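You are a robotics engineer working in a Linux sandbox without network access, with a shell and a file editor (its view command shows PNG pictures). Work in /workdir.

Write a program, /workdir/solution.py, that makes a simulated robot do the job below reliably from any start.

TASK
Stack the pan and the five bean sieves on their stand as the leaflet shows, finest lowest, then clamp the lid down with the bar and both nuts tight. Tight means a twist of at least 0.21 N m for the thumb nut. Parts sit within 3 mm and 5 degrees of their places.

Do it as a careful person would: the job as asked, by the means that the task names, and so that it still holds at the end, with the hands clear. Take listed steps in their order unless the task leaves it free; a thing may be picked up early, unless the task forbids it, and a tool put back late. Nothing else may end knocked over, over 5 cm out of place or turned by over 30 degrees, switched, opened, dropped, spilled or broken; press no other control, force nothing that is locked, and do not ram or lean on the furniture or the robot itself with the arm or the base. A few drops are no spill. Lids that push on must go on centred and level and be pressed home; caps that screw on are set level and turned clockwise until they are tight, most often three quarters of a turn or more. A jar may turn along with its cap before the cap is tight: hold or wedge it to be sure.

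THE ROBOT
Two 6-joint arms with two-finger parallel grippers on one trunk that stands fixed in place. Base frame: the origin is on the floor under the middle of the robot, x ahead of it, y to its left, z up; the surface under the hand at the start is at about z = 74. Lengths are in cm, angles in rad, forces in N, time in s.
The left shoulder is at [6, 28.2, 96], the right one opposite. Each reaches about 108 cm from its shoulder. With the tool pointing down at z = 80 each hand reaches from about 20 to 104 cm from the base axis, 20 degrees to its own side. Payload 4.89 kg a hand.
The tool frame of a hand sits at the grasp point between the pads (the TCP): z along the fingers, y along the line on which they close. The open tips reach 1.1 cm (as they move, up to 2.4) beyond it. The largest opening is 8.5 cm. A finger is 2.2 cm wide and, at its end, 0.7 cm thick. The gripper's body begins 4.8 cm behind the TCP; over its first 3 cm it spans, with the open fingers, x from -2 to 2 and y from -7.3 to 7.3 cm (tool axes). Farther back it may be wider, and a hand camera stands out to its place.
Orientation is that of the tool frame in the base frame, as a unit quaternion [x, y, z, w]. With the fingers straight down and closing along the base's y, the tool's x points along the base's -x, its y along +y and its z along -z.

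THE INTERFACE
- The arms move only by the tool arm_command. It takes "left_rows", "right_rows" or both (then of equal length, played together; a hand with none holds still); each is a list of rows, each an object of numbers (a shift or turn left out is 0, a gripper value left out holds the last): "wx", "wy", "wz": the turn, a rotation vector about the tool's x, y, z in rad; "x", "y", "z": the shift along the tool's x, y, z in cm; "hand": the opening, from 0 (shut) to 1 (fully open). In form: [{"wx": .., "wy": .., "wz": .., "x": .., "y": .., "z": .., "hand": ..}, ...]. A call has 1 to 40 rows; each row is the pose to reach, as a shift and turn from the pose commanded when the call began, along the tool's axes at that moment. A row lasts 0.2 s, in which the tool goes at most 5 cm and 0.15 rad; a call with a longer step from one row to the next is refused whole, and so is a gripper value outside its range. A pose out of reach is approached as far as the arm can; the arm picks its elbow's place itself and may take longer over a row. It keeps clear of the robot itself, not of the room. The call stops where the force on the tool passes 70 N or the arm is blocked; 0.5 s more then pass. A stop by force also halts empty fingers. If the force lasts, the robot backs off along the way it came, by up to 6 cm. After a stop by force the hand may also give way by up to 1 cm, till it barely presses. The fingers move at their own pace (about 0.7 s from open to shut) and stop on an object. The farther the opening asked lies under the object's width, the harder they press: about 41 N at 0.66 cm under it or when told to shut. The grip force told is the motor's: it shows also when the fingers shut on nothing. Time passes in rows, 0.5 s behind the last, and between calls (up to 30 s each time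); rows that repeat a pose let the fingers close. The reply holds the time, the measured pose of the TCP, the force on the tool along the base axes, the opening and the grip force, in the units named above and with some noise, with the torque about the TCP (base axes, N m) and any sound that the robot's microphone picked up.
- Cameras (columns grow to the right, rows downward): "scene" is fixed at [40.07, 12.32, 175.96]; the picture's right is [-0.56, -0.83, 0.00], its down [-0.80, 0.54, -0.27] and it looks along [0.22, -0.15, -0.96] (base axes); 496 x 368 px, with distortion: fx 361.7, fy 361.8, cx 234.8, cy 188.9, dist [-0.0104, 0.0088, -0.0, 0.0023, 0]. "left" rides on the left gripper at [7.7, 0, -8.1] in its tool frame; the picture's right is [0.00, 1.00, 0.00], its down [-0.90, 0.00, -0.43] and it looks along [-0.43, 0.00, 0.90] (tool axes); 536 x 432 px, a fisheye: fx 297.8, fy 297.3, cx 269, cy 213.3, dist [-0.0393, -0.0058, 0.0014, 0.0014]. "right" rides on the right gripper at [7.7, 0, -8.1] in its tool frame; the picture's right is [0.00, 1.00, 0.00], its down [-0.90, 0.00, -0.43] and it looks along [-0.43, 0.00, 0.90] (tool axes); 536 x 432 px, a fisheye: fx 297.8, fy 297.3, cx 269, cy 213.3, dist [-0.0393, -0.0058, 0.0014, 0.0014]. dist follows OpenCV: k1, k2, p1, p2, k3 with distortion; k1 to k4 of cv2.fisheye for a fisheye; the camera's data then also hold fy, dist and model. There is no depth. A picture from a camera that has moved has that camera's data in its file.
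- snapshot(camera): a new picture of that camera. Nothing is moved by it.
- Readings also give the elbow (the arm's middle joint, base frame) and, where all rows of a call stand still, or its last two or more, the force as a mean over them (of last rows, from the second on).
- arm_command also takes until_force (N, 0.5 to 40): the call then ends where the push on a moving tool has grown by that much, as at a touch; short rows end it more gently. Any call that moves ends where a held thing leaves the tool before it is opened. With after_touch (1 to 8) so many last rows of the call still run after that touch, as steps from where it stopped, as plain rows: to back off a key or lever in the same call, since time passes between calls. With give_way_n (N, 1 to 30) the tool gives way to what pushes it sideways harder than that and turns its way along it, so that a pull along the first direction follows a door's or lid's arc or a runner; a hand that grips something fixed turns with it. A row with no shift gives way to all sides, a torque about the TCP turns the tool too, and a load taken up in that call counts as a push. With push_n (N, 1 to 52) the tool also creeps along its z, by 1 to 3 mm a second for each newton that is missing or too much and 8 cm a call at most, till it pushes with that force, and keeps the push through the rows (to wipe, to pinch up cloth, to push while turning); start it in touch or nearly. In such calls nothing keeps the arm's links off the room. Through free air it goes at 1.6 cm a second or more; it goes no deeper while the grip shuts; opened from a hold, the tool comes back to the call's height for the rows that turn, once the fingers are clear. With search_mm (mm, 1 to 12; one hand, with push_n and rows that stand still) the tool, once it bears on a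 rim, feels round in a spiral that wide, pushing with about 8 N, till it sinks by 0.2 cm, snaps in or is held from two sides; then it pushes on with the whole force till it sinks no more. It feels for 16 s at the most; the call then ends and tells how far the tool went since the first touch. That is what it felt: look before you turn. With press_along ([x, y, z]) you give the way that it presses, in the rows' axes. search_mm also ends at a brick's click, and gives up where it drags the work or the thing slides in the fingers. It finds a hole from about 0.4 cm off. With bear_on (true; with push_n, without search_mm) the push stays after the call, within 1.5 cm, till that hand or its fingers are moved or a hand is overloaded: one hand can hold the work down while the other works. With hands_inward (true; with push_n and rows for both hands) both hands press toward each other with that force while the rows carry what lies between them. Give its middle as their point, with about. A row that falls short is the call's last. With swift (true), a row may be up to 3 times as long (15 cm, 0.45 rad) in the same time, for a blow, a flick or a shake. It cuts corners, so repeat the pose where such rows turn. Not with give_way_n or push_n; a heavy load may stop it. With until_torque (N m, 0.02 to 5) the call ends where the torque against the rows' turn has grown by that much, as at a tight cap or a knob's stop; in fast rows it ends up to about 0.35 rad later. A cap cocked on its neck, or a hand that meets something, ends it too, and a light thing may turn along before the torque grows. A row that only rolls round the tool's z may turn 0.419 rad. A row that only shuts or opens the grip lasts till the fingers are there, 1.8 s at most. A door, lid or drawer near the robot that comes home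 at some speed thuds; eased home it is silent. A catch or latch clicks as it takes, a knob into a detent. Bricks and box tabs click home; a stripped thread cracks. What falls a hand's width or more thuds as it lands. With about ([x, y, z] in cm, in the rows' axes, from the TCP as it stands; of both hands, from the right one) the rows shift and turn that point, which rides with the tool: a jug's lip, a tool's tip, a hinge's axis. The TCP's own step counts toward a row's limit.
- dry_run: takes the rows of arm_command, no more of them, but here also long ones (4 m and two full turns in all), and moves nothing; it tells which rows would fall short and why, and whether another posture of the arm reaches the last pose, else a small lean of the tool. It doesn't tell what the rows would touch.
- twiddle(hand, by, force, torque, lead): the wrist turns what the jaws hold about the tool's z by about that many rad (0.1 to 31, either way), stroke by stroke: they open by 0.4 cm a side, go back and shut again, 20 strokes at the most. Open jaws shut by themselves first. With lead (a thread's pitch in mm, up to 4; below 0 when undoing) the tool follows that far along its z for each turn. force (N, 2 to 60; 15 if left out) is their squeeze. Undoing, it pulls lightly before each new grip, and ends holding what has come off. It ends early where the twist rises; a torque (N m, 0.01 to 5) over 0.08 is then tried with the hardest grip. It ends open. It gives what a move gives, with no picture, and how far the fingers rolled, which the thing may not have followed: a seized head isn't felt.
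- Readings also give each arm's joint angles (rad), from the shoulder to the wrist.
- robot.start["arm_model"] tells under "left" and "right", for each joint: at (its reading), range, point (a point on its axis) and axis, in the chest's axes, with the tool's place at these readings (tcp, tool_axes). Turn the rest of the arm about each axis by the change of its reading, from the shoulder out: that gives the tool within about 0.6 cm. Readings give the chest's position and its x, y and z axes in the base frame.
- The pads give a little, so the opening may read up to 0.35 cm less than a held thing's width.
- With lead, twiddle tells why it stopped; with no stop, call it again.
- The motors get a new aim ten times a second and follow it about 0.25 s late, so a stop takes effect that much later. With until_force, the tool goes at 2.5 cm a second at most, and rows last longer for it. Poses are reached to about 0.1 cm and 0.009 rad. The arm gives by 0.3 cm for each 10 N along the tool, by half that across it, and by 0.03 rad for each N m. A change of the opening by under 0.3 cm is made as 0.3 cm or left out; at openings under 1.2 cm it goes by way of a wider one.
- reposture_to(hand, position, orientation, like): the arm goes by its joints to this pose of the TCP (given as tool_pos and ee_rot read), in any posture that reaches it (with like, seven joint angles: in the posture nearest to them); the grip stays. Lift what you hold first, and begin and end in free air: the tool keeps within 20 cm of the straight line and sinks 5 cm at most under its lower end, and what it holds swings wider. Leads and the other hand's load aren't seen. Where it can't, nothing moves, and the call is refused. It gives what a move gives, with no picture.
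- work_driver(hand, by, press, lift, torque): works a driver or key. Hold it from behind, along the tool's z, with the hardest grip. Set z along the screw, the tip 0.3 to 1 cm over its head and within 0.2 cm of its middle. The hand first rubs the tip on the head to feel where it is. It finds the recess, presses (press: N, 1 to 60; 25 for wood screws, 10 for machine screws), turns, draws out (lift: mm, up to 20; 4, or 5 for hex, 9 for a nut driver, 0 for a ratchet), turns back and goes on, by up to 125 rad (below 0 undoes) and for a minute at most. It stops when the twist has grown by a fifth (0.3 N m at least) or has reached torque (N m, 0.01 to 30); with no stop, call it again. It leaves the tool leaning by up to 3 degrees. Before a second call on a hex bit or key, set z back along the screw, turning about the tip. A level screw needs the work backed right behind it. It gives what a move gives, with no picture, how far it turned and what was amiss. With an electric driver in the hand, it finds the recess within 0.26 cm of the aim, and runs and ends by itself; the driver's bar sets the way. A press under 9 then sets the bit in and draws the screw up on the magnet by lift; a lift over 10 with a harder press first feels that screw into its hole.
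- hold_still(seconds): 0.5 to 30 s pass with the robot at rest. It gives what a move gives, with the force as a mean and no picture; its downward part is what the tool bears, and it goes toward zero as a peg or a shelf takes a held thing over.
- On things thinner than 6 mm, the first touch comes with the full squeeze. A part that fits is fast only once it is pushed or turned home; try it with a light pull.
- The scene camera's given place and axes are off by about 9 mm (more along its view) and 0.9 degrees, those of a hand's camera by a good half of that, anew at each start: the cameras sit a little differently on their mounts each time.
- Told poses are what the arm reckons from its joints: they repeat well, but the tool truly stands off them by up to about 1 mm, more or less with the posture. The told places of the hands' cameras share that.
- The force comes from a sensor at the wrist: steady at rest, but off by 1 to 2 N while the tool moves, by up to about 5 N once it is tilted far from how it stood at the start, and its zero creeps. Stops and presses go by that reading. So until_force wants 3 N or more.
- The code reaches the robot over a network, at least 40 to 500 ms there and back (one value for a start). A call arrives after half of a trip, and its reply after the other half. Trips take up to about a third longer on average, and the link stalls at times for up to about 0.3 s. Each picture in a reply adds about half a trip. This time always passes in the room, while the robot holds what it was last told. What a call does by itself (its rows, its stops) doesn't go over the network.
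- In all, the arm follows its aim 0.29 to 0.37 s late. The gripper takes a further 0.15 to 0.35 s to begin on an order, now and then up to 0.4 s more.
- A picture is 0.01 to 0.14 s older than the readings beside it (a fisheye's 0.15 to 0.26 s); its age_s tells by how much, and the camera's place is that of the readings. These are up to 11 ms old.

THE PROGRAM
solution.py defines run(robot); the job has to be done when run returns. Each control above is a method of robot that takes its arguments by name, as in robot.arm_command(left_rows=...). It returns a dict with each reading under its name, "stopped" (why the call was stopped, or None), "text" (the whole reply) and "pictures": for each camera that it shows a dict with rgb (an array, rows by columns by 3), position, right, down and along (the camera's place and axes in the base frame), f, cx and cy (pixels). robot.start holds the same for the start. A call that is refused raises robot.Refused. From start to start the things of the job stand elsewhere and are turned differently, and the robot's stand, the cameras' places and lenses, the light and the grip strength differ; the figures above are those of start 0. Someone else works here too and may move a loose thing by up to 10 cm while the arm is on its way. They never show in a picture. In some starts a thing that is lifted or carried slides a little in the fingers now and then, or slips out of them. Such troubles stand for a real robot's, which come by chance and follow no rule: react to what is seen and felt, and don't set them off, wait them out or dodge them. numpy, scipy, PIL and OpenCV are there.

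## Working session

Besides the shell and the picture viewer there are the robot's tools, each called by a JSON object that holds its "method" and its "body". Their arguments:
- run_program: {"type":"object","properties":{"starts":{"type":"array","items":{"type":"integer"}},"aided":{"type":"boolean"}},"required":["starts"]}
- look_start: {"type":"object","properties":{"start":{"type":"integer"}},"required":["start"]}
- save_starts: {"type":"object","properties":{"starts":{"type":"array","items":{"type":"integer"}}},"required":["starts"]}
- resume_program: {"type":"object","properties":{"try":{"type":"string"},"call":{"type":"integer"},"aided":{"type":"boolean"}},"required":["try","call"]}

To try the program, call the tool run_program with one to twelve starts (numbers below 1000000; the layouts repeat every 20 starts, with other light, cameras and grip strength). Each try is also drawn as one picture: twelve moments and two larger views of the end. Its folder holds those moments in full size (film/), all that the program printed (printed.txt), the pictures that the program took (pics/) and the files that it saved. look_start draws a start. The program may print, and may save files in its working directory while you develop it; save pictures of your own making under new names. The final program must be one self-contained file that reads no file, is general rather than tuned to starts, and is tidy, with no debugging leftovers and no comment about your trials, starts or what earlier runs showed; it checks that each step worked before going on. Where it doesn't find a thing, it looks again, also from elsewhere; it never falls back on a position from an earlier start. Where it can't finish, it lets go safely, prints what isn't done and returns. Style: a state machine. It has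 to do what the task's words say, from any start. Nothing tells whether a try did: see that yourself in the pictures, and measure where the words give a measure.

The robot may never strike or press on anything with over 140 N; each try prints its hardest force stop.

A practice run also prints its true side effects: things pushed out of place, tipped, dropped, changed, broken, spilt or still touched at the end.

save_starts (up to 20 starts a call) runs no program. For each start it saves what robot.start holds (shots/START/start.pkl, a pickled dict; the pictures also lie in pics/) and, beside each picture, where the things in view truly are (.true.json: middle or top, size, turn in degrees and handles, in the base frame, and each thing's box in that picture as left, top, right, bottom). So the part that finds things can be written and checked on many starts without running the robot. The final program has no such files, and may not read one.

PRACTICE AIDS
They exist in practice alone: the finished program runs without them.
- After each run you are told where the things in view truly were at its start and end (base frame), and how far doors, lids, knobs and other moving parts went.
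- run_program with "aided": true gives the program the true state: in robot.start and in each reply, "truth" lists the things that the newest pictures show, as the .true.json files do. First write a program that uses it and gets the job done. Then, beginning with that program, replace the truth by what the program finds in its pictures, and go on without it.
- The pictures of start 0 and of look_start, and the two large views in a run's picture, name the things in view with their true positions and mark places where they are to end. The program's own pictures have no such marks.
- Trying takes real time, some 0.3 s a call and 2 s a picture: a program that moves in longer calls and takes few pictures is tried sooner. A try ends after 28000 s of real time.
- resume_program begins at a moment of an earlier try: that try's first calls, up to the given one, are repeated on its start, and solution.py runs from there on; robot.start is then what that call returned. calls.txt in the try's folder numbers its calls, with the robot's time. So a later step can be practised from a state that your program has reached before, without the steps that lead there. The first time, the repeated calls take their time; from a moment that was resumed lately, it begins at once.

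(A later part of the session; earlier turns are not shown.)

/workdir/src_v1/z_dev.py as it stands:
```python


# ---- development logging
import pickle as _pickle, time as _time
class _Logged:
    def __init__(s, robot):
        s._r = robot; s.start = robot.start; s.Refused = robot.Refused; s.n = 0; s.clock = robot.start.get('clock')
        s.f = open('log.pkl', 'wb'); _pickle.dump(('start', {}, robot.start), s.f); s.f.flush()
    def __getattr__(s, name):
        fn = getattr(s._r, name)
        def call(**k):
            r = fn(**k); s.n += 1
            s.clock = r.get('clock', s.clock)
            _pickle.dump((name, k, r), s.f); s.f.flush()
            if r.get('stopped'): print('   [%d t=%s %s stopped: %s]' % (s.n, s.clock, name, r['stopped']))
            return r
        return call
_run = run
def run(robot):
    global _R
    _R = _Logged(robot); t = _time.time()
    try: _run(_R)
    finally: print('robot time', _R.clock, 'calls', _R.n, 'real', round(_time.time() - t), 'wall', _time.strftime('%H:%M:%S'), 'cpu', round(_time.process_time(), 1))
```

```bash
cd /workdir; ls; cat build.sh; wc -l src/*.py; diff -r src src_v4
```

```text
__pycache__
build.sh
cal0.npy
cal0.py
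cases
dev.py
lay.py
lib0.py
logs.py
mkcases.py
mock.py
mont.py
o0.txt
o1.txt
o2.txt
o25_a.txt
o29a.txt
o29b.txt
o3.txt
o4_after.txt
o4_before.txt
o5.txt
o6.txt
pics
r28.pkl
replay.py
runs
shots
solution.py
src
src_v1
src_v2
src_v3
src_v4
start0
t1.py
t10.py
t11.py
t12.py
t13.py
t14.py
t15.py
t16.py
t17.py
t18.py
t19.py
t2.py
t20.py
t21.py
t22.py
t23.py
t24.py
t25.py
t26.py
t27.py
t28.py
t29.py
t3.py
t30.py
t31.py
t4.py
t5.py
t6.py
t7.py
t8.py
t9.py
v
vis0.py
#!/bin/bash
cd /workdir
if [ "$1" = final ]; then cat src/[a-h]_*.py | grep -v '# dbg$' | cat -s | python3 -c "
import sys,re
s=sys.stdin.read()
s=re.sub(r'\n+(?=(def |class |# -----))', '\n\n\n', s)
s=re.sub(r'(# -{20,}[^\n]*)\n\n\n', r'\1\n\n', s)
sys.stdout.write(s)" > solution.py
else cat src/[a-h]_*.py $@ src/z_dev.py > solution.py; fi
python3 -m py_compile solution.py && wc -l solution.py
   99 src/a_base.py
  193 src/b_model.py
  409 src/c_vision.py
  194 src/d_arm.py
  773 src/e_job.py
    2 src/t_am.py
   10 src/t_bar.py
   35 src/t_drop.py
   11 src/t_dry.py
    1 src/t_resume.py
   18 src/t_survey.py
   35 src/t_torque.py
   38 src/t_turn.py
   32 src/z_dev.py
 1850 total
diff -r src/d_arm.py src_v4/d_arm.py
118,122d117
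<     def stir(self):
<         """Go round in small circles under a light push."""
<         circles = [row(frame(shift)) for shift in 0.15 * direction(np.arange(16) * np.pi / 4)]
<         self.send([*circles, row(), row()], push_n=5)
< 
diff -r src/e_job.py src_v4/e_job.py
52d51
<         self.bedding = None             # the arm and its pose that bedded the bar in, until that is done again
567,568c566,567
<         self.bedding = (self.arm, self.arm.pose)
<         self.arm.stir()
---
>         stir = [row(frame(shift)) for shift in 0.15 * direction(np.arange(16) * np.pi / 4)]
>         self.arm.send([*stir, row(), row()], push_n=5)
629,635d627
<     def screw(self, angle, opening, rise, **options):
<         """Turn the nut on; returns whether the twist rose by that much before the stroke's end."""
<         stopped = self.arm.spin(angle, opening, until_torque=rise, **options)
<         if stopped and "torque" not in stopped:
<             raise Trouble(f"the {self.arm.side} arm stopped: {stopped}")
<         return bool(stopped)
< 
665c657,658
<             resisted = self.screw(angle, GIRTH["nut"] - 0.4, 0.16, advance=LEAD * angle, start=start)
---
>             if arm.spin(angle, GIRTH["nut"] - 0.4, LEAD * angle, start=start):
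>                 raise Trouble(f"the {arm.side} arm stopped: {arm.stopped}")
667,669c660
<             thread.turned += max(1.0, arm.roll - arm.roll_at(start)) if resisted else angle
<             if resisted and self.bedding and thread.turned > FREE_RUN / 2:
<                 return self.free_bar
---
>             thread.turned += angle
677,692d667
<     def free_bar(self):
<         """A nut has met the bar early, so the bar hangs on the rods: ease the nut off and bed the bar in again."""
<         (arm, grasp), self.bedding = self.bedding, None
<         self.arm.spin(1.5 - self.arm.roll, OPENING["nut"])
<         self.arm.spin(-3.0, 0)
<         self.threads[self.part].turned -= 3.0
<         self.leave_nut()
<         self.use(arm)
<         self.travel(raised(grasp, 3), opening=OPENING["bar"])
<         if not arm.touch(grasp, speed=0.5):
<             arm.grip(0)
<             arm.stir()
<             print('      bedded again', arm.position - grasp[:3, 3], arm.force, arm.width)  # dbg
<         self.leave_nut()
<         return self.run_down
< 
706c681,684
<                 stood += self.screw(angle, 0, rise, step=0.04)
---
>                 if arm.spin(angle, 0, step=0.04, until_torque=rise):
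>                     if "torque" not in arm.stopped:
>                         raise Trouble(f"the {arm.side} arm stopped: {arm.stopped}")
>                     stood += 1
diff -r src/t_bar.py src_v4/t_bar.py
2,3c2,3
< RESUME = ('021_start66', 242)
< _check = Job.check_nut
---
> RESUME = ('013_start28', 200)
> _inspect = Job.inspect
5,10c5,19
<     arm = self.arm; stopped = arm.stopped
<     if arm.robot.n >= 242:
<         t = arm.robot.snapshot(camera=arm.side)['truth']; t = t['things'] if isinstance(t, dict) else t
<         print('  T', [(x['centre'], x['yaw']) for x in t if 'clamp bar' in x['name'] or ('nut' in x['name'] and x['centre'][2] > 90)], arm.position[2], arm.roll)
<     return _check(self)
< Job.check_nut = _probe
---
>     if self.part.kind != 'bar': return _inspect(self)
>     arm = self.arm
>     def truth():
>         r = arm.robot.snapshot(camera=arm.side); t = r['truth']; t = t['things'] if isinstance(t, dict) else t
>         return [(x['centre'], x['foot_top_z'], x['yaw'], x['tilt']) for x in t if 'clamp bar' in x['name'] or 'sieve stand' in x['name']]
>     arm.rest(); home = arm.pose.copy(); print('home', fmt(home), arm.force, truth())
>     arm.send([row()] * 4, push_n=5); print('pushed', fmt(arm.pose), arm.force)
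>     for axis in ((-1, 0, 0), (0, 1, 0), (1, 0, 0), (0, -1, 0)):
>         for d in (0.05, 0.1, 0.15, 0.2, 0.25, 0.1, 0):
>             target = shifted(home, d * np.array(axis)); target[2, 3] = arm.position[2]
>             arm.send([row(inverse(arm.pose) @ target)] * 3, push_n=5)
>             print(axis, d, (arm.pose - home)[:3, 3].round(2), arm.force)
>         print(truth())
>     return None
> Job.inspect = _probe
```

```bash
cd /workdir; sed -n 1,420p src/e_job.py
```

```text
# ---------------------------------------------------------------- the job

BENCH = ((24, 104), (-66, 40))                                  # where loose parts are looked for
DEPTH = {"ring": 3.8, "lid": 4.1, "bar": 2.6, "nut": 2.8}       # height of the TCP over the foot of a gripped part
GIRTH = {"ring": 0.45, "lid": 1.8, "bar": 3.4, "nut": 2.95}     # opening when it is gripped
OPENING = {"ring": 2.05, "lid": 3.6, "bar": 4.3, "nut": 4.2}    # opening on the way down to it
ENTRY = {"ring": SPIGOT, "lid": SPIGOT, "bar": 2.3, "nut": 0.4}  # how far it slides into or over its seat
LEAD = 0.125 / (2 * np.pi)                                      # a nut's advance for each rad
FREE_RUN = 36.0                                                 # rad that a nut turns, ending just clear of the bar
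TWIST_AIM, TWIST_LEAST = 0.36, 0.28                             # N m; both leave a margin over the 0.21 asked for
AWKWARD = 12                                                    # cost of a plan above which dragging first is weighed
ATTEMPTS = 7


def lowest(entries):
    return min(entries, key=lambda entry: entry[0])


class Thread:
    """A nut on its rod: the arm that works it, where that arm has its axis, and how far it has run."""

    def __init__(self, arm, axis):
        self.arm, self.axis = arm, axis
        self.turned, self.caught, self.tight, self.seen_home = 0.0, False, False, False

    def hand(self, heading):
        foot = max(ROD_TOP - ENTRY["nut"] - LEAD * self.turned, BAR_SEAT + BAR_HEIGHT)
        return hand_pose((*self.axis, TABLE + foot + DEPTH["nut"]), heading)


class Job:
    """The state machine: each state is a method that does one step and returns the next state."""

    def __init__(self, robot):
        self.arms = [Arm(robot, "left"), Arm(robot, "right")]
        self.stand, self.bar = stand(), bar()
        self.nuts = [nut("first nut"), nut("second nut")]
        self.layers = [pan(), *(sieve(name, hue) for name, hue in SIEVES.items()), lid()]
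        self.order = [*self.layers, self.bar, *self.nuts]
        self.seats = {part: frame((0, 0, PLATE + PITCH * level)) for level, part in enumerate(self.layers)}
        self.seats[self.bar] = frame((0, 0, BAR_SEAT))
        for side, part in zip((-1, 1), self.nuts):
            self.seats[part] = frame((side * ROD, 0, ROD_TOP - ENTRY["nut"]))
        self.placed, self.threads = [], {}
        self.attempts = dict.fromkeys(self.order, 0)
        self.arm, self.part = self.arms[1], self.order[0]
        self.grasp = None               # pose of the hand that takes the part
        self.hold = None                # where the part lies in the tool's frame while it is held
        self.goal = None                # where the part is to go
        self.release = None             # pose of the hand that puts it there
        self.errand = None              # state that follows once it is gripped
        self.bedding = None             # the arm and its pose that bedded the bar in, until that is done again
        self.vacated = []               # places on the table that the stacked parts have left free
        self.bumps = []                 # grasps at which the fingers ran into something
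        self.blocks = {arm: [] for arm in self.arms}    # grasps at which a link of the arm did
        self.wall = -60.0               # how far to the right the arms may go
        self.back = np.inf              # how far ahead a part can lie

    def run(self):
        state = self.survey
        while state is not None:
            print('==', state.__name__, self.part.name, self.arm.side, 't', self.arm.robot.clock, 'call', self.arm.robot.n)  # dbg
            try:
                state = state()
            except (Trouble, self.arm.robot.Refused) as trouble:
                print(f"{self.part.name}: {trouble}")
                self.attempts[self.part] += 1
                if self.attempts[self.part] > ATTEMPTS + 2:
                    break
                state = self.recover if self.attempts[self.part] < ATTEMPTS else self.give_up
        self.report()

    def report(self):
        undone = [f"the {part.name} is not in place" for part in self.order if part not in self.placed]
        undone += [f"the {part.name} is not tight" for part, thread in self.threads.items() if not thread.tight]
        if undone:
            print("Not done: " + "; ".join(undone) + ".")
        elif not all(thread.seen_home for thread in self.threads.values()):
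            print("All is stacked and both nuts are tight, but they were not seen to lie on the bar.")
        else:
            print("Done: pan, sieves and lid are stacked, and the bar is clamped with both nuts tight.")

    # ------------------------------------------------------------ keeping track of things

    def others(self, part=None):
        return [other for other in (self.stand, *self.order) if other is not part and other.pose is not None]

    def unstacked(self, part=None):
        return [other for other in self.others(part) if other not in self.placed]

    def seat(self, part):
        return self.stand.pose @ self.seats[part]

    def on_stack(self, part, pose):
        return apart(pose, self.stand.pose) < ROD + 1 and pose[2, 3] > self.seat(part)[2, 3] - 1

    def put_stand(self, pose):
        self.stand.pose = pose
        for part in self.placed:
            part.pose = self.seat(part)

    def look(self):
        view = self.arm.look()
        if self.hold is not None:
            self.part.pose = view.hand @ self.hold
        return view

    def find(self, part, views, area=BENCH):
        """Look for a part on the table; sets its pose and returns whether it was found.

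        After a mishap it may lie any way up.
        """
        others, fallen = self.others(part), self.attempts.get(part)
        area = ((area[0][0], min(area[0][1], self.back)), area[1])
        best = (0.3 if part.name == "pan" else 0.5 if fallen and part.kind == "nut" else 0.4, None)
        for view in views:
            own = [other for other in views if other.arm is view.arm and view.arm.calibrated]
            for certainty, pose in (fallen_sightings if fallen else sightings)(view, part, area, others):
                if len(own) > 1:
                    pose = fit(own, part, pose, others, 0.3)
                    certainty *= min(1.0, (agreement(own, part, pose, others) or 0.0) / 0.7) ** 2
                if part.pose is not None and apart(pose, part.pose) < 1.5:
                    certainty += 0.15
                best = max(best, (certainty, pose), key=lambda entry: entry[0])
            if best[0] > 0.55:
                break
        print('      find', part.name, '%.2f' % best[0], fmt(best[1]) if best[1] is not None else None)  # dbg
        if best[1] is not None:
            part.pose = best[1]
        return best[1] is not None

    def find_near(self, part, view, span=12):
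        x, y = part.pose[:2, 3]
        return self.find(part, [view], ((x - span, x + span), (y - span, y + span)))

    def find_on_stack(self, part, view):
        """Look for a part that lies on top of the stack, seated or askew."""
        seat, others = self.seat(part), self.unstacked(part)
        trials = [raised(seat, lift) for lift in (0, ENTRY[part.kind])]
        trials += [seat @ frame(0.5 * UP, 0.1 * direction(k * np.pi / 3)) for k in range(6)]
        pose = best_of(view, part, trials, others, 0.5 if part.kind == "nut" else 2.0)
        found = proof(view, part, pose, others) > 0.6 and pose[2, 3] > seat[2, 3] - 0.5
        print('      on stack', part.name, fmt(inverse(seat) @ pose), proof(view, part, pose, others))  # dbg
        if found:
            part.pose = pose
        return found

    def search(self, part):
        """Look for a part from one place after another, with either hand."""
        spots = [((x, side * y, 110), heading) for heading in (np.pi, 0.6 * np.pi, 1.4 * np.pi)
                 for x, y in ((64, 14), (68, 34), (46, 30)) for side in (-1, 1)]
        spots.sort(key=lambda spot: (spot[1] != np.pi, (spot[0][1] > 0) != (self.arm.side == "left")))
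        if part.pose is not None:
            x, y = part.pose[:2, 3]
            spots.insert(0, ((np.clip(x - 3, 42, 80), np.clip(y, -40, 35), 108), np.pi))
        for position, heading in spots:
            self.use(self.arms[int(position[1] < 0)])
            self.travel(self.arm.within_reach(hand_pose(position, heading)), opening=Arm.OPEN)
            if self.find(part, [self.look()]):
                return
        self.attempts[self.part] += 2
        raise Trouble(f"the {part.name} is nowhere to be seen")

    def watch_stand(self, view):
        """Bring the stand's pose up to date; returns False if the view shows that it has gone."""
        others = self.others(self.stand)
        pose = fit([view], self.stand, self.stand.pose, others, 0.4)
        share = agreement([view], self.stand, pose, others)
        print('      stand', fmt(pose), share)  # dbg
        if share is None:
            return True
        if share < 0.55:
            before = self.stand.pose
            x, y = before[:2, 3]
            found = sightings(view, self.stand, ((x - 12, x + 12), (y - 12, y + 12)), self.unstacked(self.stand))
            if not found:
                return False
            pose = facing(max(found, key=lambda entry: entry[0])[1], before)
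        self.put_stand(pose)
        return True

    def seated(self, view, part, seat, least=0.45):
        others = self.unstacked(part) + [other for other in self.nuts if other in self.placed and other is not part]
        pose = fit([view], part, seat, others, 0.3)
        pose = settle([view], part, pose, others, level_freedom(part) + (0, 0, 0.3, 0.05, 0.05, 0))
        error, share = inverse(seat) @ pose, proof(view, part, pose, others)
        print('      seated', part.name, fmt(error), share)  # dbg
        return (share > least and np.linalg.norm(error[:2, 3]) < 0.4 and abs(error[2, 3]) < 0.35
                and tilt_of(error) < (0.1 if part.kind == "nut" else 0.04))

    # ------------------------------------------------------------ planning

    def clearance(self, arm, pose, part, place):
        """The least gap between the arm and the other parts, on the way down to a part at some place."""
        others = self.unstacked(part) if self.on_stack(part, place) else self.others(part)
        bodies = [(arm.underside(pose, OPENING[part.kind]), 0.0), *arm.links(pose)]
        if any(points[:, 2].min() - radius < TABLE for points, radius in bodies):
            return 0.0
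        return min(gap_to(points, others) - radius for points, radius in bodies)

    def cost(self, arm, pose, part, place):
        """How awkward a pose of the hand is; infinite if it will not do."""
        if not arm.reaches(pose) or arm.right_edge(pose) < self.wall:
            return np.inf
        gap = self.clearance(arm, pose, part, place)
        if gap < 0.2:
            return np.inf
        stretch = arm.posture(raised(pose, 10))[1]
        bumped = sum(np.exp(-(apart(pose, bump) / 3) ** 2 - (2 * np.sin(yaw_of(pose) - yaw_of(bump))) ** 2)
                     for bump in self.bumps)
        bumped += sum(4 * np.exp(-(apart(pose, block) / 6) ** 2) for block in self.blocks[arm])
        return (3 / gap * (gap < 3) + 0.25 * arm.roll_at(pose) ** 2 + 0.03 * stretch + 0.4 * max(0, stretch - 74)
                + 0.4 * max(0, -58 - arm.right_edge(pose)) + 6 * bumped)

    def grasps(self, part, place, makeshift=False):
        """(cost, pose) for the ways to grip a part; makeshift ones serve only to drag it."""
        headings = np.arange(24) * np.pi / 12 - yaw_of(place) if part.round else (0, np.pi)
        offsets = {"ring": [(0, side * (RING - WALL / 2), 0) for side in (-1, 1)],
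                   "bar": [(x, 0, 0) for x in ((0, -4, 4, -7, 7) if makeshift else (0, -2, 2, -4, 4))]}
        leans = (0, -0.3, 0.3, -0.6, 0.6) if makeshift else (0,)
        height = DEPTH[part.kind] + 0.4 * makeshift
        return [(0.5 * abs(offset[0]) + 5 * abs(lean),
                 backed(place @ hand_pose(height * UP, heading) @ frame(offset + 2 * UP, (0, lean, 0)), 2))
                for heading in headings for offset in offsets.get(part.kind, [(0, 0, 0)]) for lean in leans]

    def deliveries(self, arm, part, hold, goal):
        """(cost, pose) for the ways in which a hand can bring a held part to a goal."""
        turn = yaw_of(goal) - heading_and_lean(goal @ inverse(hold))[0]
        turns = turn + np.arange(12) * np.pi / 6 if part.round else (0, np.pi)
        poses = [goal @ frame(turn=angle * UP) @ inverse(hold) for angle in turns]
        return [(self.cost(arm, pose, part, goal), pose) for pose in poses]

    def plan(self, part, place):
        """The best (cost, arm, grasp) for bringing a part from a place to its seat."""
        best = (np.inf, None, None)
        for arm in self.arms:
            ends = {}
            for extra, grasp in self.grasps(part, place):
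                cost = extra + self.cost(arm, grasp, part, place) + 1.5 * (arm is not self.arm)
                if cost < best[0]:
                    hold = inverse(grasp) @ place
                    key = tuple(hold[:2, 3].round(1) + 0.0)
                    if key not in ends:
                        ends[key] = self.deliveries(arm, part, hold, self.seat(part))
                    cost += min(end + 0.4 * abs(arm.roll_at(pose) - arm.roll_at(grasp)) for end, pose in ends[key])
                    best = lowest([best, (cost, arm, grasp)])
        return best

    def plan_drag(self, part):
        """The best (cost, arm, grasp, release) for dragging a part to where it can be taken."""
        cost, arm, grasp = lowest([(extra + self.cost(arm, grasp, part, part.pose), arm, grasp)
                                   for arm in self.arms for extra, grasp in self.grasps(part, part.pose, True)])
        rim, others = carry(part.pose, part.solids[0].rim), self.others(part)
        room = min(0.5, gap_to(rim, others)) - 0.05
        options = [(np.inf, arm, grasp, None)]
        for way in direction(np.arange(12) * np.pi / 6):
            for distance in range(1, 19):
                shift = distance * way
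                place = shifted(part.pose, shift)
                if gap_to(rim + shift, others) < room or np.isinf(self.cost(arm, shifted(grasp, shift), part, place)):
                    break
                if distance % 3 == 0:
                    total = cost + self.plan(part, place)[0] + 0.3 * distance
                    options.append((total, arm, grasp, shifted(grasp, shift)))
        return lowest(options)

    def leaning_grip(self, middle, heading, lean, base):
        """The hand across a nut, leaned about the line on which it closes, with its tips clear of the base."""
        pose = backed(hand_pose(middle, heading) @ frame(turn=(0, lean, 0)), 1.8)
        corner = pose[2, 3] - fingertip(GIRTH["nut"]) * np.cos(lean) - 1.1 * abs(np.sin(lean))
        return raised(pose, max(0.0, base + 0.25 - corner))

    def plan_turn(self, part):
        """The best (cost, arm, grasp, release) for turning a toppled nut by up to a right angle toward upright."""
        middle, axis = carry(part.pose, UP), part.pose[:3, 2]
        base = TABLE + PLATE * (middle[2] > TABLE + PLATE)
        around = np.arange(12) * np.pi / 6
        ups = around if axis[2] < -0.5 else [np.arctan2(axis[1], axis[0])]      # the side that is to come up
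        central = upright(*np.mean(BENCH, 1))
        places = [(max(0.0, 22 - apart(place, self.stand.pose)) + 0.15 * apart(place, central), place)
                  for place in self.vacated]
        options = [(np.inf, None, None, None)]
        for arm in self.arms:
            for back, start, end in ((0, -0.5, 1.0), (np.pi, 1.0, -0.5)):
                grasps = [(24 * lack, self.leaning_grip(middle, up + back, start + lack * (end - start), base))
                          for up in ups for lack in np.linspace(0, 0.5, 4)]
                first, grasp = lowest([(extra + self.cost(arm, pose, part, part.pose), pose) for extra, pose in grasps])
                for (extra, place), heading in product(places, around):
                    pose = self.leaning_grip(place[:3, 3] + NUT * UP, heading, end, TABLE)
                    options.append((first + extra + self.cost(arm, pose, part, place), arm, grasp, pose))
        return lowest(options)

    def choose(self, part):
        """How to go about a part: (cost, arm, grasp, where the hand goes with it, the state that takes it there)."""
        if part.kind == "nut" and tilt_of(part.pose) > 1:
            return (*self.plan_turn(part), self.turn_over)
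        choice = (*self.plan(part, part.pose), None, self.lift)
        if choice[0] > AWKWARD and not self.on_stack(part, part.pose):
            choice = lowest([choice, (*self.plan_drag(part), self.drag_clear)])
        return choice

    def delivery(self):
        """The pose of the hand that puts the held part at its goal."""
        arm = self.arm
        cost, pose = lowest([(cost + 0.4 * abs(arm.roll_at(pose) - arm.roll), pose)
                             for cost, pose in self.deliveries(arm, self.part, self.hold, self.goal)])
        if np.isinf(cost):
            raise Trouble("the hand cannot bring it to its place")
        return pose

    def aim(self):
        """Correct the delivery pose for the latest goal and hold."""
        turn = heading_and_lean(self.release)[0] - heading_and_lean(self.goal @ inverse(self.hold))[0]
        turn = turn if self.part.round else np.pi * np.round(turn / np.pi)
        self.release = self.goal @ frame(turn=turn * UP) @ inverse(self.hold)

    # ------------------------------------------------------------ moving

    def move(self, *targets, **options):
        if self.arm.go(*targets, **options):
            raise Trouble(f"the {self.arm.side} arm stopped: {self.arm.stopped}")

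    def travel(self, target, **options):
        self.move(*self.arm.route(target), **options)

    def rise(self):
        if self.arm.position[2] < TRAVEL - 0.3:
            self.move(self.arm.within_reach(raised(self.arm.pose, TRAVEL - self.arm.position[2])))

    def park(self, arm):
        rest = hand_pose((40, -46 * arm.sign, 108), np.pi)
        if apart(arm.pose, rest) > 2 and arm.go(*arm.route(rest)):
            raise Trouble(f"the {arm.side} arm stopped: {arm.stopped}")

    def use(self, arm):
        self.park(self.arms[arm is self.arms[0]])
        self.arm = arm

    def overlook_stand(self):
        """A view of the whole stand from above."""
        arm = self.arm
        spot = self.stand.pose[:3, 3] + 5 * unit(self.stand.pose[:3, 1] * np.sign(-self.stand.pose[0, 1]))
        self.travel(arm.within_reach(hand_pose((*spot[:2], TRAVEL + 2), 0.95 * np.pi)), opening=Arm.OPEN)
        view = self.look()
        if not self.watch_stand(view):
            before = self.stand.pose
            self.search(self.stand)
            self.put_stand(facing(self.stand.pose, before))
            raise Trouble("the stand has moved")
        return view

    def gripping(self):
        girth = GIRTH[self.part.kind]
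        return girth - 0.3 < self.arm.width < girth + 0.5

    def check_hold(self):
        """Look at the held part, note where it lies in the fingers, and return the view."""
        view = self.look()
        hold = in_hand(view, self.part, self.hold) if self.gripping() else None
        if hold is None:
            raise Trouble("it is not in the hand as it should be")
        self.hold, self.part.pose = hold, view.hand @ hold
        return view

    def let_go(self):
        if self.hold is not None:
            self.part.pose = self.arm.pose @ self.hold
        self.arm.grip(OPENING[self.part.kind])
        self.hold = None

    # ------------------------------------------------------------ states: finding and taking

    def survey(self):
        """Look over the bench with both hands, and let each measure its camera round the stand."""
        views = []
        for x, y, z in ((54, 26, 114), (70, 30, 108)):
            routes = [arm.route(hand_pose((x, -arm.sign * y, z), np.pi)) for arm in self.arms]
            if go_together(self.arms, routes, Arm.OPEN):
                raise Trouble("the arms stopped on their way to look round")
            views += [arm.look() for arm in self.arms]
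        if not self.find(self.stand, views):
            self.search(self.stand)
        for arm in self.arms:
            self.use(arm)
            spot = self.stand.pose[:2, 3] + 7 * unit(arm.base[:2] - self.stand.pose[:2, 3])
            ahead = np.pi + arm.posture(hand_pose((*spot, TRAVEL), np.pi))[0]
            for turn, back, z in ((-1.7, 0, 104), (-0.6, 5, 112), (0.6, 0, 104), (1.7, 2, 108)):
                self.travel(arm.within_reach(hand_pose((spot[0] - back, spot[1], z), ahead + turn)))
                views.insert(0, arm.look())
            self.measure_camera([view for view in views if view.arm is arm])
        for part in sorted(self.order, key=lambda part: part.name == "pan"):
            if part.pose is None:
                self.find(part, views)
        if all(part.pose is not None for part in self.nuts):
            self.pair_nuts()
        if all(part.pose is not None for part in self.order):
            self.back = max(part.pose[0, 3] for part in self.others()) + 11
        self.wall = min(self.wall, *(part.pose[1, 3] - 20 for part in self.others()))
        return self.approach

    def pair_nuts(self):
        """The nut nearer to the stand goes first, and on the rod that is farther from the other nut."""
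        first, second = self.nuts
        first.pose, second.pose = sorted((first.pose, second.pose), key=lambda pose: apart(pose, self.stand.pose))
        if apart(self.seat(first), second.pose) < apart(self.seat(second), second.pose):
            self.seats[first], self.seats[second] = self.seats[second], self.seats[first]

    def measure_camera(self, views):
        arm, marks = self.arm, []
        for part in (self.stand, *self.layers[1:-1], self.bar):
            if self.find(part, views) if part.pose is None else any(self.find_near(part, view, 3) for view in views):
                marks.append(part)
        if self.stand in marks:
            for part, pose in zip(marks, calibrate(arm, views, marks, self.others)):
                part.pose = pose
            arm.calibrated = (agreement(views[:4], self.stand, self.stand.pose, self.others(self.stand)) or 0) > 0.6
        print('      mount', arm.side, arm.mount.round(4), [part.name for part in marks], fmt(self.stand.pose))  # dbg
        if not arm.calibrated:
            arm.mount, self.stand.pose = np.zeros(6), None
            raise Trouble(f"the {arm.side} camera could not be measured")
```

```bash
cd /workdir; sed -n 420,773p src/e_job.py
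```

```text
            raise Trouble(f"the {arm.side} camera could not be measured")

    def approach(self):
        """Go over the next part until it is seen to lie where the grasp was planned."""
        part = self.part = next(part for part in self.order if part not in self.placed)
        if self.attempts[part] >= ATTEMPTS:
            return self.give_up
        if part.pose is None:
            self.search(part)
        for _ in range(5):
            planned = part.pose
            cost, arm, grasp, self.release, self.errand = self.choose(part)
            if np.isinf(cost):
                raise Trouble("no hand can get at it")
            self.use(arm)
            self.travel(arm.within_reach(raised(backed(grasp, 3), 6)), opening=OPENING[part.kind])
            view = self.look()
            if not (self.on_stack(part, planned) and self.find_on_stack(part, view) or self.find_near(part, view)):
                self.search(part)
                continue
            part.pose = facing(part.pose, planned, part.round)
            self.grasp = part.pose @ inverse(planned) @ grasp
            print('      grasp', arm.side, fmt(self.grasp), 'cost %.1f' % cost, 'moved %.2f' % apart(self.grasp, grasp), 'gap %.2f' % self.clearance(arm, self.grasp, part, part.pose), self.errand.__name__, self.release is not None and fmt(self.release))  # dbg
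            if (apart(self.grasp, grasp) < 1.2 and np.abs(self.grasp - grasp)[:3, :3].max() < 0.15
                    and self.clearance(arm, self.grasp, part, part.pose) > 0.1):
                return self.take
        raise Trouble("it does not stay where it is seen")

    def take(self):
        """Go down and grip the part."""
        arm, near = self.arm, backed(self.grasp, 3)
        self.move(raised(near, 3), near, speed=2.5)
        if arm.touch(self.grasp, speed=0.5):
            (self.blocks[arm] if "blocked" in arm.stopped else self.bumps).append(self.grasp)
            raise Trouble("the arm met something on the way down")
        arm.grip(0)
        print('      grip', arm.width, arm.force, fmt(arm.pose))  # dbg
        if not self.gripping():
            raise Trouble("the fingers did not close on it")
        return self.errand

    def lift(self):
        """See how the part lies in the fingers, and take it up."""
        arm, part = self.arm, self.part
        hold = inverse(arm.pose) @ part.pose
        hold[:2, 3] = (inverse(self.grasp) @ part.pose)[:2, 3]
        view = self.look()
        if part.kind == "nut" and self.attempts[part] and tilt_of(way_up(view, (arm.pose @ hold)[:3, 3], ())[1]) > 1:
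            raise Trouble("it is the wrong way up")
        self.hold = in_hand(view, part, hold)
        if self.hold is None:
            raise Trouble("it is not between the fingers as it should be")
        if part.kind != "nut" and part.pose[2, 3] < TABLE + 0.1:
            self.vacated.append(part.pose)
        self.move(raised(self.grasp, 2), speed=1.0)
        return self.sight

    def drag_clear(self):
        """Drag the gripped part over the table to where there is room to take it."""
        shift = (self.release - self.grasp)[:3, 3] * (1, 1, 0)
        if self.arm.touch(shifted(self.grasp, shift), force=12, speed=0.5):
            raise Trouble("it caught on something while it was dragged")
        self.part.pose = shifted(self.part.pose, shift)
        self.let_go()
        self.attempts[self.part] += 1
        return self.approach

    def turn_over(self):
        """Lay the gripped nut down on a free place, turned toward standing on its foot."""
        self.part.pose = self.release @ inverse(self.grasp) @ self.part.pose
        self.move(raised(self.grasp, 2), speed=1.0)
        self.travel(raised(self.release, 2), speed=3.5)
        self.arm.touch(raised(self.release, -1), speed=0.25)
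        print('      laid', fmt(self.arm.pose), fmt(self.release), self.arm.width, self.arm.force)  # dbg
        self.let_go()
        self.move(backed(self.arm.pose, 3), speed=1.0)
        self.attempts[self.part] += 1
        return self.locate

    # ------------------------------------------------------------ states: stacking

    def sight(self):
        """Bring the camera over the place where the part goes, and measure that place."""
        arm, part = self.arm, self.part
        for _ in range(3):
            self.goal = self.seat(part)
            self.release = self.delivery()
            inward = np.sign(self.release[:3, 1] @ (arm.base - self.release[:3, 3]))
            beside = {"lid": (-7.5, 0, 0), "bar": (-5, 11 * inward, 0)}.get(part.kind, (-3, 0, 0))
            spot = self.release @ frame(beside)
            self.travel(arm.within_reach(raised(spot, TRAVEL - spot[2, 3])), speed=3.5)
            view, before = self.check_hold(), self.stand.pose
            if self.watch_stand(view) and apart(before, self.stand.pose) < 1.5:
                self.goal = self.measure_seat(view)
                return self.lower
        raise Trouble("the stand is not where it was")

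    def measure_seat(self, view):
        """Where the part has to go, by the rod that it goes over or the part that it will rest on."""
        part, seat = self.part, self.seat(self.part)
        if part.kind == "nut":
            mark, expected, others = rod_tip(), raised(seat, ENTRY["nut"]), [part]
        elif self.placed:
            mark = self.placed[-1]
            expected, others = mark.pose, self.unstacked()
        else:
            return seat
        pose = fit([view], mark, expected, others, 0.3)
        off = pose[:3, 3] - expected[:3, 3]
        print('      mark', mark.name, fmt(pose), agreement([view], mark, pose, others), 'off', off.round(2))  # dbg
        if (agreement([view], mark, pose, others) or 0) < 0.55:
            return seat
        if part.kind == "bar":
            return shifted(seat, off / 2)
        return shifted(seat, off - unit(off) * min(0.04 * (part.kind != "nut"), np.linalg.norm(off)))

    def shortfall(self):
        """How far the held part is above its goal."""
        return (self.arm.pose @ self.hold - self.goal)[2, 3]

    def lower(self):
        """Lower the part on to its seat and feel that it gets all the way down; if not, try a little aside."""
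        arm, part = self.arm, self.part
        entry = ENTRY[part.kind]
        play = min(0.4, 0.6 * entry)
        self.aim()
        self.move(*arm.route(raised(self.release, entry + 3.5), arm.position[2]), speed=3.5)
        for aside in (np.zeros(3), np.zeros(3), *(0.2 * direction(np.array([0, 2, 4, 1, 3, 5]) * np.pi / 3))):
            self.check_hold()
            self.aim()
            target = shifted(self.release, aside)
            self.move(raised(target, entry + 2), raised(target, entry + 0.6), speed=1.2)
            touched = arm.touch(raised(target, -0.7), speed=0.25)
            print('      touched', touched, 'short %.2f' % self.shortfall(), (arm.pose - target)[:2, 3].round(2), arm.force)  # dbg
            if not self.gripping():
                raise Trouble("it slipped from the fingers")
            if not touched:
                raise Trouble("there is nothing under it")
            if self.shortfall() > play:
                self.check_hold()
            if self.shortfall() <= play:
                return {"bar": self.bed_in, "nut": self.mount_nut}.get(part.kind, self.inspect)
            self.move(raised(arm.pose, 1.5), speed=1.0)
        raise Trouble("it does not go down on to its seat")

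    def bed_in(self):
        """Stir the bar under a light push, so that it does not hang on the rods just short of the lid."""
        self.bedding = (self.arm, self.arm.pose)
        self.arm.stir()
        print('      bedded short %.2f' % self.shortfall(), self.arm.force)  # dbg
        return self.inspect

    def inspect(self):
        """Let go, and see from above that the part has stayed on its seat."""
        self.let_go()
        self.rise()
        view = self.look()
        self.watch_stand(view)
        if not self.seated(view, self.part, self.seat(self.part)):
            raise Trouble("it does not sit right")
        return self.accept

    def accept(self):
        self.placed.append(self.part)
        self.put_stand(self.stand.pose)
        return self.approach

    # ------------------------------------------------------------ states: the nuts

    def mount_nut(self):
        """The nut stands on the tip of its rod: give it its first turn, unless it lies askew in the fingers."""
        arm, hold = self.arm, self.hold
        self.threads[self.part] = Thread(arm, carry(arm.pose, hold[:3, 3] * (1, 0, 1))[:2])
        self.hold = None
        self.accept()
        if np.linalg.norm(heading_and_lean(arm.pose)[1]) < 0.04:
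            self.catch(hold[0, 3])
        else:
            self.leave_nut()
        return self.start_thread

    def catch(self, pivot=0.0):
        """Turn the gripped nut under a light push, then pull to feel whether the thread holds it."""
        arm, thread = self.arm, self.threads[self.part]
        angle = min(2.6, Arm.ROLL - arm.roll)
        arm.spin(angle, 0, step=0.14, pivot=pivot, push_n=6)
        low = arm.position[2]
        print('      pushed', angle, arm.position, arm.force, arm.twist)  # dbg
        arm.send([row(frame(-lift * UP)) for lift in (0.2, 0.4, 0.55, 0.55, 0.55)])
        print('      pull', arm.position[2] - low, arm.force, arm.width)  # dbg
        if self.gripping() and arm.position[2] - low < 0.15:
            thread.caught, thread.turned = True, angle
        arm.send([row(frame(0.4 * UP))] * 2)

    def wind_back(self):
        """Bring the open hand round the nut, with the wrist at the start of its range; returns the pose to grip in."""
        thread = self.threads[self.part]
        self.use(thread.arm)
        arm = self.arm
        pose = thread.hand(np.pi + arm.posture(thread.hand(0))[0] + Arm.ROLL - 0.05)
        if np.linalg.norm(arm.position - pose[:3, 3]) < 1:
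            arm.spin(0.05 - Arm.ROLL - arm.roll, OPENING["nut"])
        else:
            self.travel(raised(pose, 3), opening=OPENING["nut"])
            arm.touch(pose, speed=0.5)
        if arm.stopped:
            raise Trouble("the fingers met something beside it")
        return pose

    def screw(self, angle, opening, rise, **options):
        """Turn the nut on; returns whether the twist rose by that much before the stroke's end."""
        stopped = self.arm.spin(angle, opening, until_torque=rise, **options)
        if stopped and "torque" not in stopped:
            raise Trouble(f"the {self.arm.side} arm stopped: {stopped}")
        return bool(stopped)

    def check_nut(self):
        """The fingers have to be on the nut; if it has left its rod, it is a loose part again."""
        if not self.gripping():
            self.placed.remove(self.part)
            del self.threads[self.part]
            raise Trouble("it is not on its rod")

    def start_thread(self):
        """Take the nut afresh and turn it until its thread has caught."""
        for _ in range(5):
            if self.threads[self.part].caught:
                return self.run_down
            start = self.wind_back()
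            self.arm.spin(0, 0, start=start)
            self.check_nut()
            self.catch()
        raise Trouble("its thread does not catch")

    def leave_nut(self):
        self.let_go()
        self.rise()

    def run_down(self):
        """Spin the nut on, stroke by stroke, to just over the bar, so that the bar stays level."""
        thread = self.threads[self.part]
        while thread.turned < FREE_RUN - 0.5:
            start = self.wind_back()
            arm, unloaded = self.arm, self.arm.force
            angle = min(2 * Arm.ROLL - 0.1, FREE_RUN - thread.turned)
            resisted = self.screw(angle, GIRTH["nut"] - 0.4, 0.16, advance=LEAD * angle, start=start)
            self.check_nut()
            thread.turned += max(1.0, arm.roll - arm.roll_at(start)) if resisted else angle
            if resisted and self.bedding and thread.turned > FREE_RUN / 2:
                return self.free_bar
            thread.axis = thread.axis + np.clip(0.025 * (arm.force - unloaded)[:2], -0.15, 0.15)
            print('      stroke %.2f %.2f' % (angle, thread.turned), thread.axis.round(2), unloaded, arm.force, arm.twist, arm.width)  # dbg
        if len(self.threads) == len(self.nuts):
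            return self.tighten
        self.leave_nut()
        return self.approach

    def free_bar(self):
        """A nut has met the bar early, so the bar hangs on the rods: ease the nut off and bed the bar in again."""
        (arm, grasp), self.bedding = self.bedding, None
        self.arm.spin(1.5 - self.arm.roll, OPENING["nut"])
        self.arm.spin(-3.0, 0)
        self.threads[self.part].turned -= 3.0
        self.leave_nut()
        self.use(arm)
        self.travel(raised(grasp, 3), opening=OPENING["bar"])
        if not arm.touch(grasp, speed=0.5):
            arm.grip(0)
            arm.stir()
            print('      bedded again', arm.position - grasp[:3, 3], arm.force, arm.width)  # dbg
        self.leave_nut()
        return self.run_down

    def twist_nut(self):
        """Turn the nut slowly with the hardest grip; returns whether it twice stood the twist aimed at.

        Where the fingers slip over its ribs before that, the next stroke aims lower.
        """
        stood = 0
        for aim in np.linspace(TWIST_AIM, TWIST_LEAST, 4):
            start = self.wind_back()
            arm, zero = self.arm, self.arm.twist
            arm.spin(0, 0, start=start)
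            self.check_nut()
            while arm.roll < Arm.ROLL - 0.3:
                angle, rise = min(1.4, Arm.ROLL - arm.roll), max(0.05, aim - (arm.twist - zero))
                stood += self.screw(angle, 0, rise, step=0.04)
                print('      twist aim %.2f rise %.2f roll %.2f twist %.2f zero %.2f' % (aim, rise, arm.roll, arm.twist - zero, zero), stood, arm.force, arm.width)  # dbg
                if stood == 2:
                    return True
        return False

    def tighten(self):
        """Tighten the nuts in turn, try the one done first again, and see that each lies on the bar."""
        for self.part in (self.nuts[1], *self.nuts):
            thread = self.threads[self.part]
            thread.tight = self.twist_nut()
            if not thread.tight:
                raise Trouble("it does not come tight")
            self.leave_nut()
            seat = self.seat(self.part)
            home = raised(seat, TABLE + BAR_SEAT + BAR_HEIGHT - seat[2, 3])
            thread.seen_home = self.seated(self.look(), self.part, home)
        return self.finish

    def finish(self):
        for arm in self.arms:
            self.park(arm)

    # ------------------------------------------------------------ states: after a mishap

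    def recover(self):
        """Get the hand clear, and go on from what is known of the part."""
        self.arm.rest()
        if not all(arm.calibrated for arm in self.arms):
            return self.survey
        if self.hold is not None and self.gripping():
            return self.sight if self.attempts[self.part] % 2 else self.set_down
        self.let_go()
        self.rise()
        return self.start_thread if self.part in self.threads else self.locate

    def put_back(self):
        """Put the held part down where it was taken."""
        self.travel(raised(self.grasp, 4), speed=3.5)
        self.arm.touch(raised(self.grasp, -0.5), speed=0.4)

    def set_down(self):
        self.put_back()
        self.let_go()
        self.rise()
        return self.locate

    def locate(self):
        """Find the part again, on the stack or on the table."""
        part = self.part
        if part.pose is not None and apart(part.pose, self.stand.pose) < 14 and part.kind != "nut":
            view = self.overlook_stand()
            if self.seated(view, part, self.seat(part), 0.55):
                return self.accept
            if self.find_on_stack(part, view):
                return self.approach
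        self.search(part)
        return self.approach

    def give_up(self):
        if self.hold is not None and self.gripping():
            self.put_back()
        self.let_go()
        return self.finish


def run(robot):
    Job(robot).run()
```

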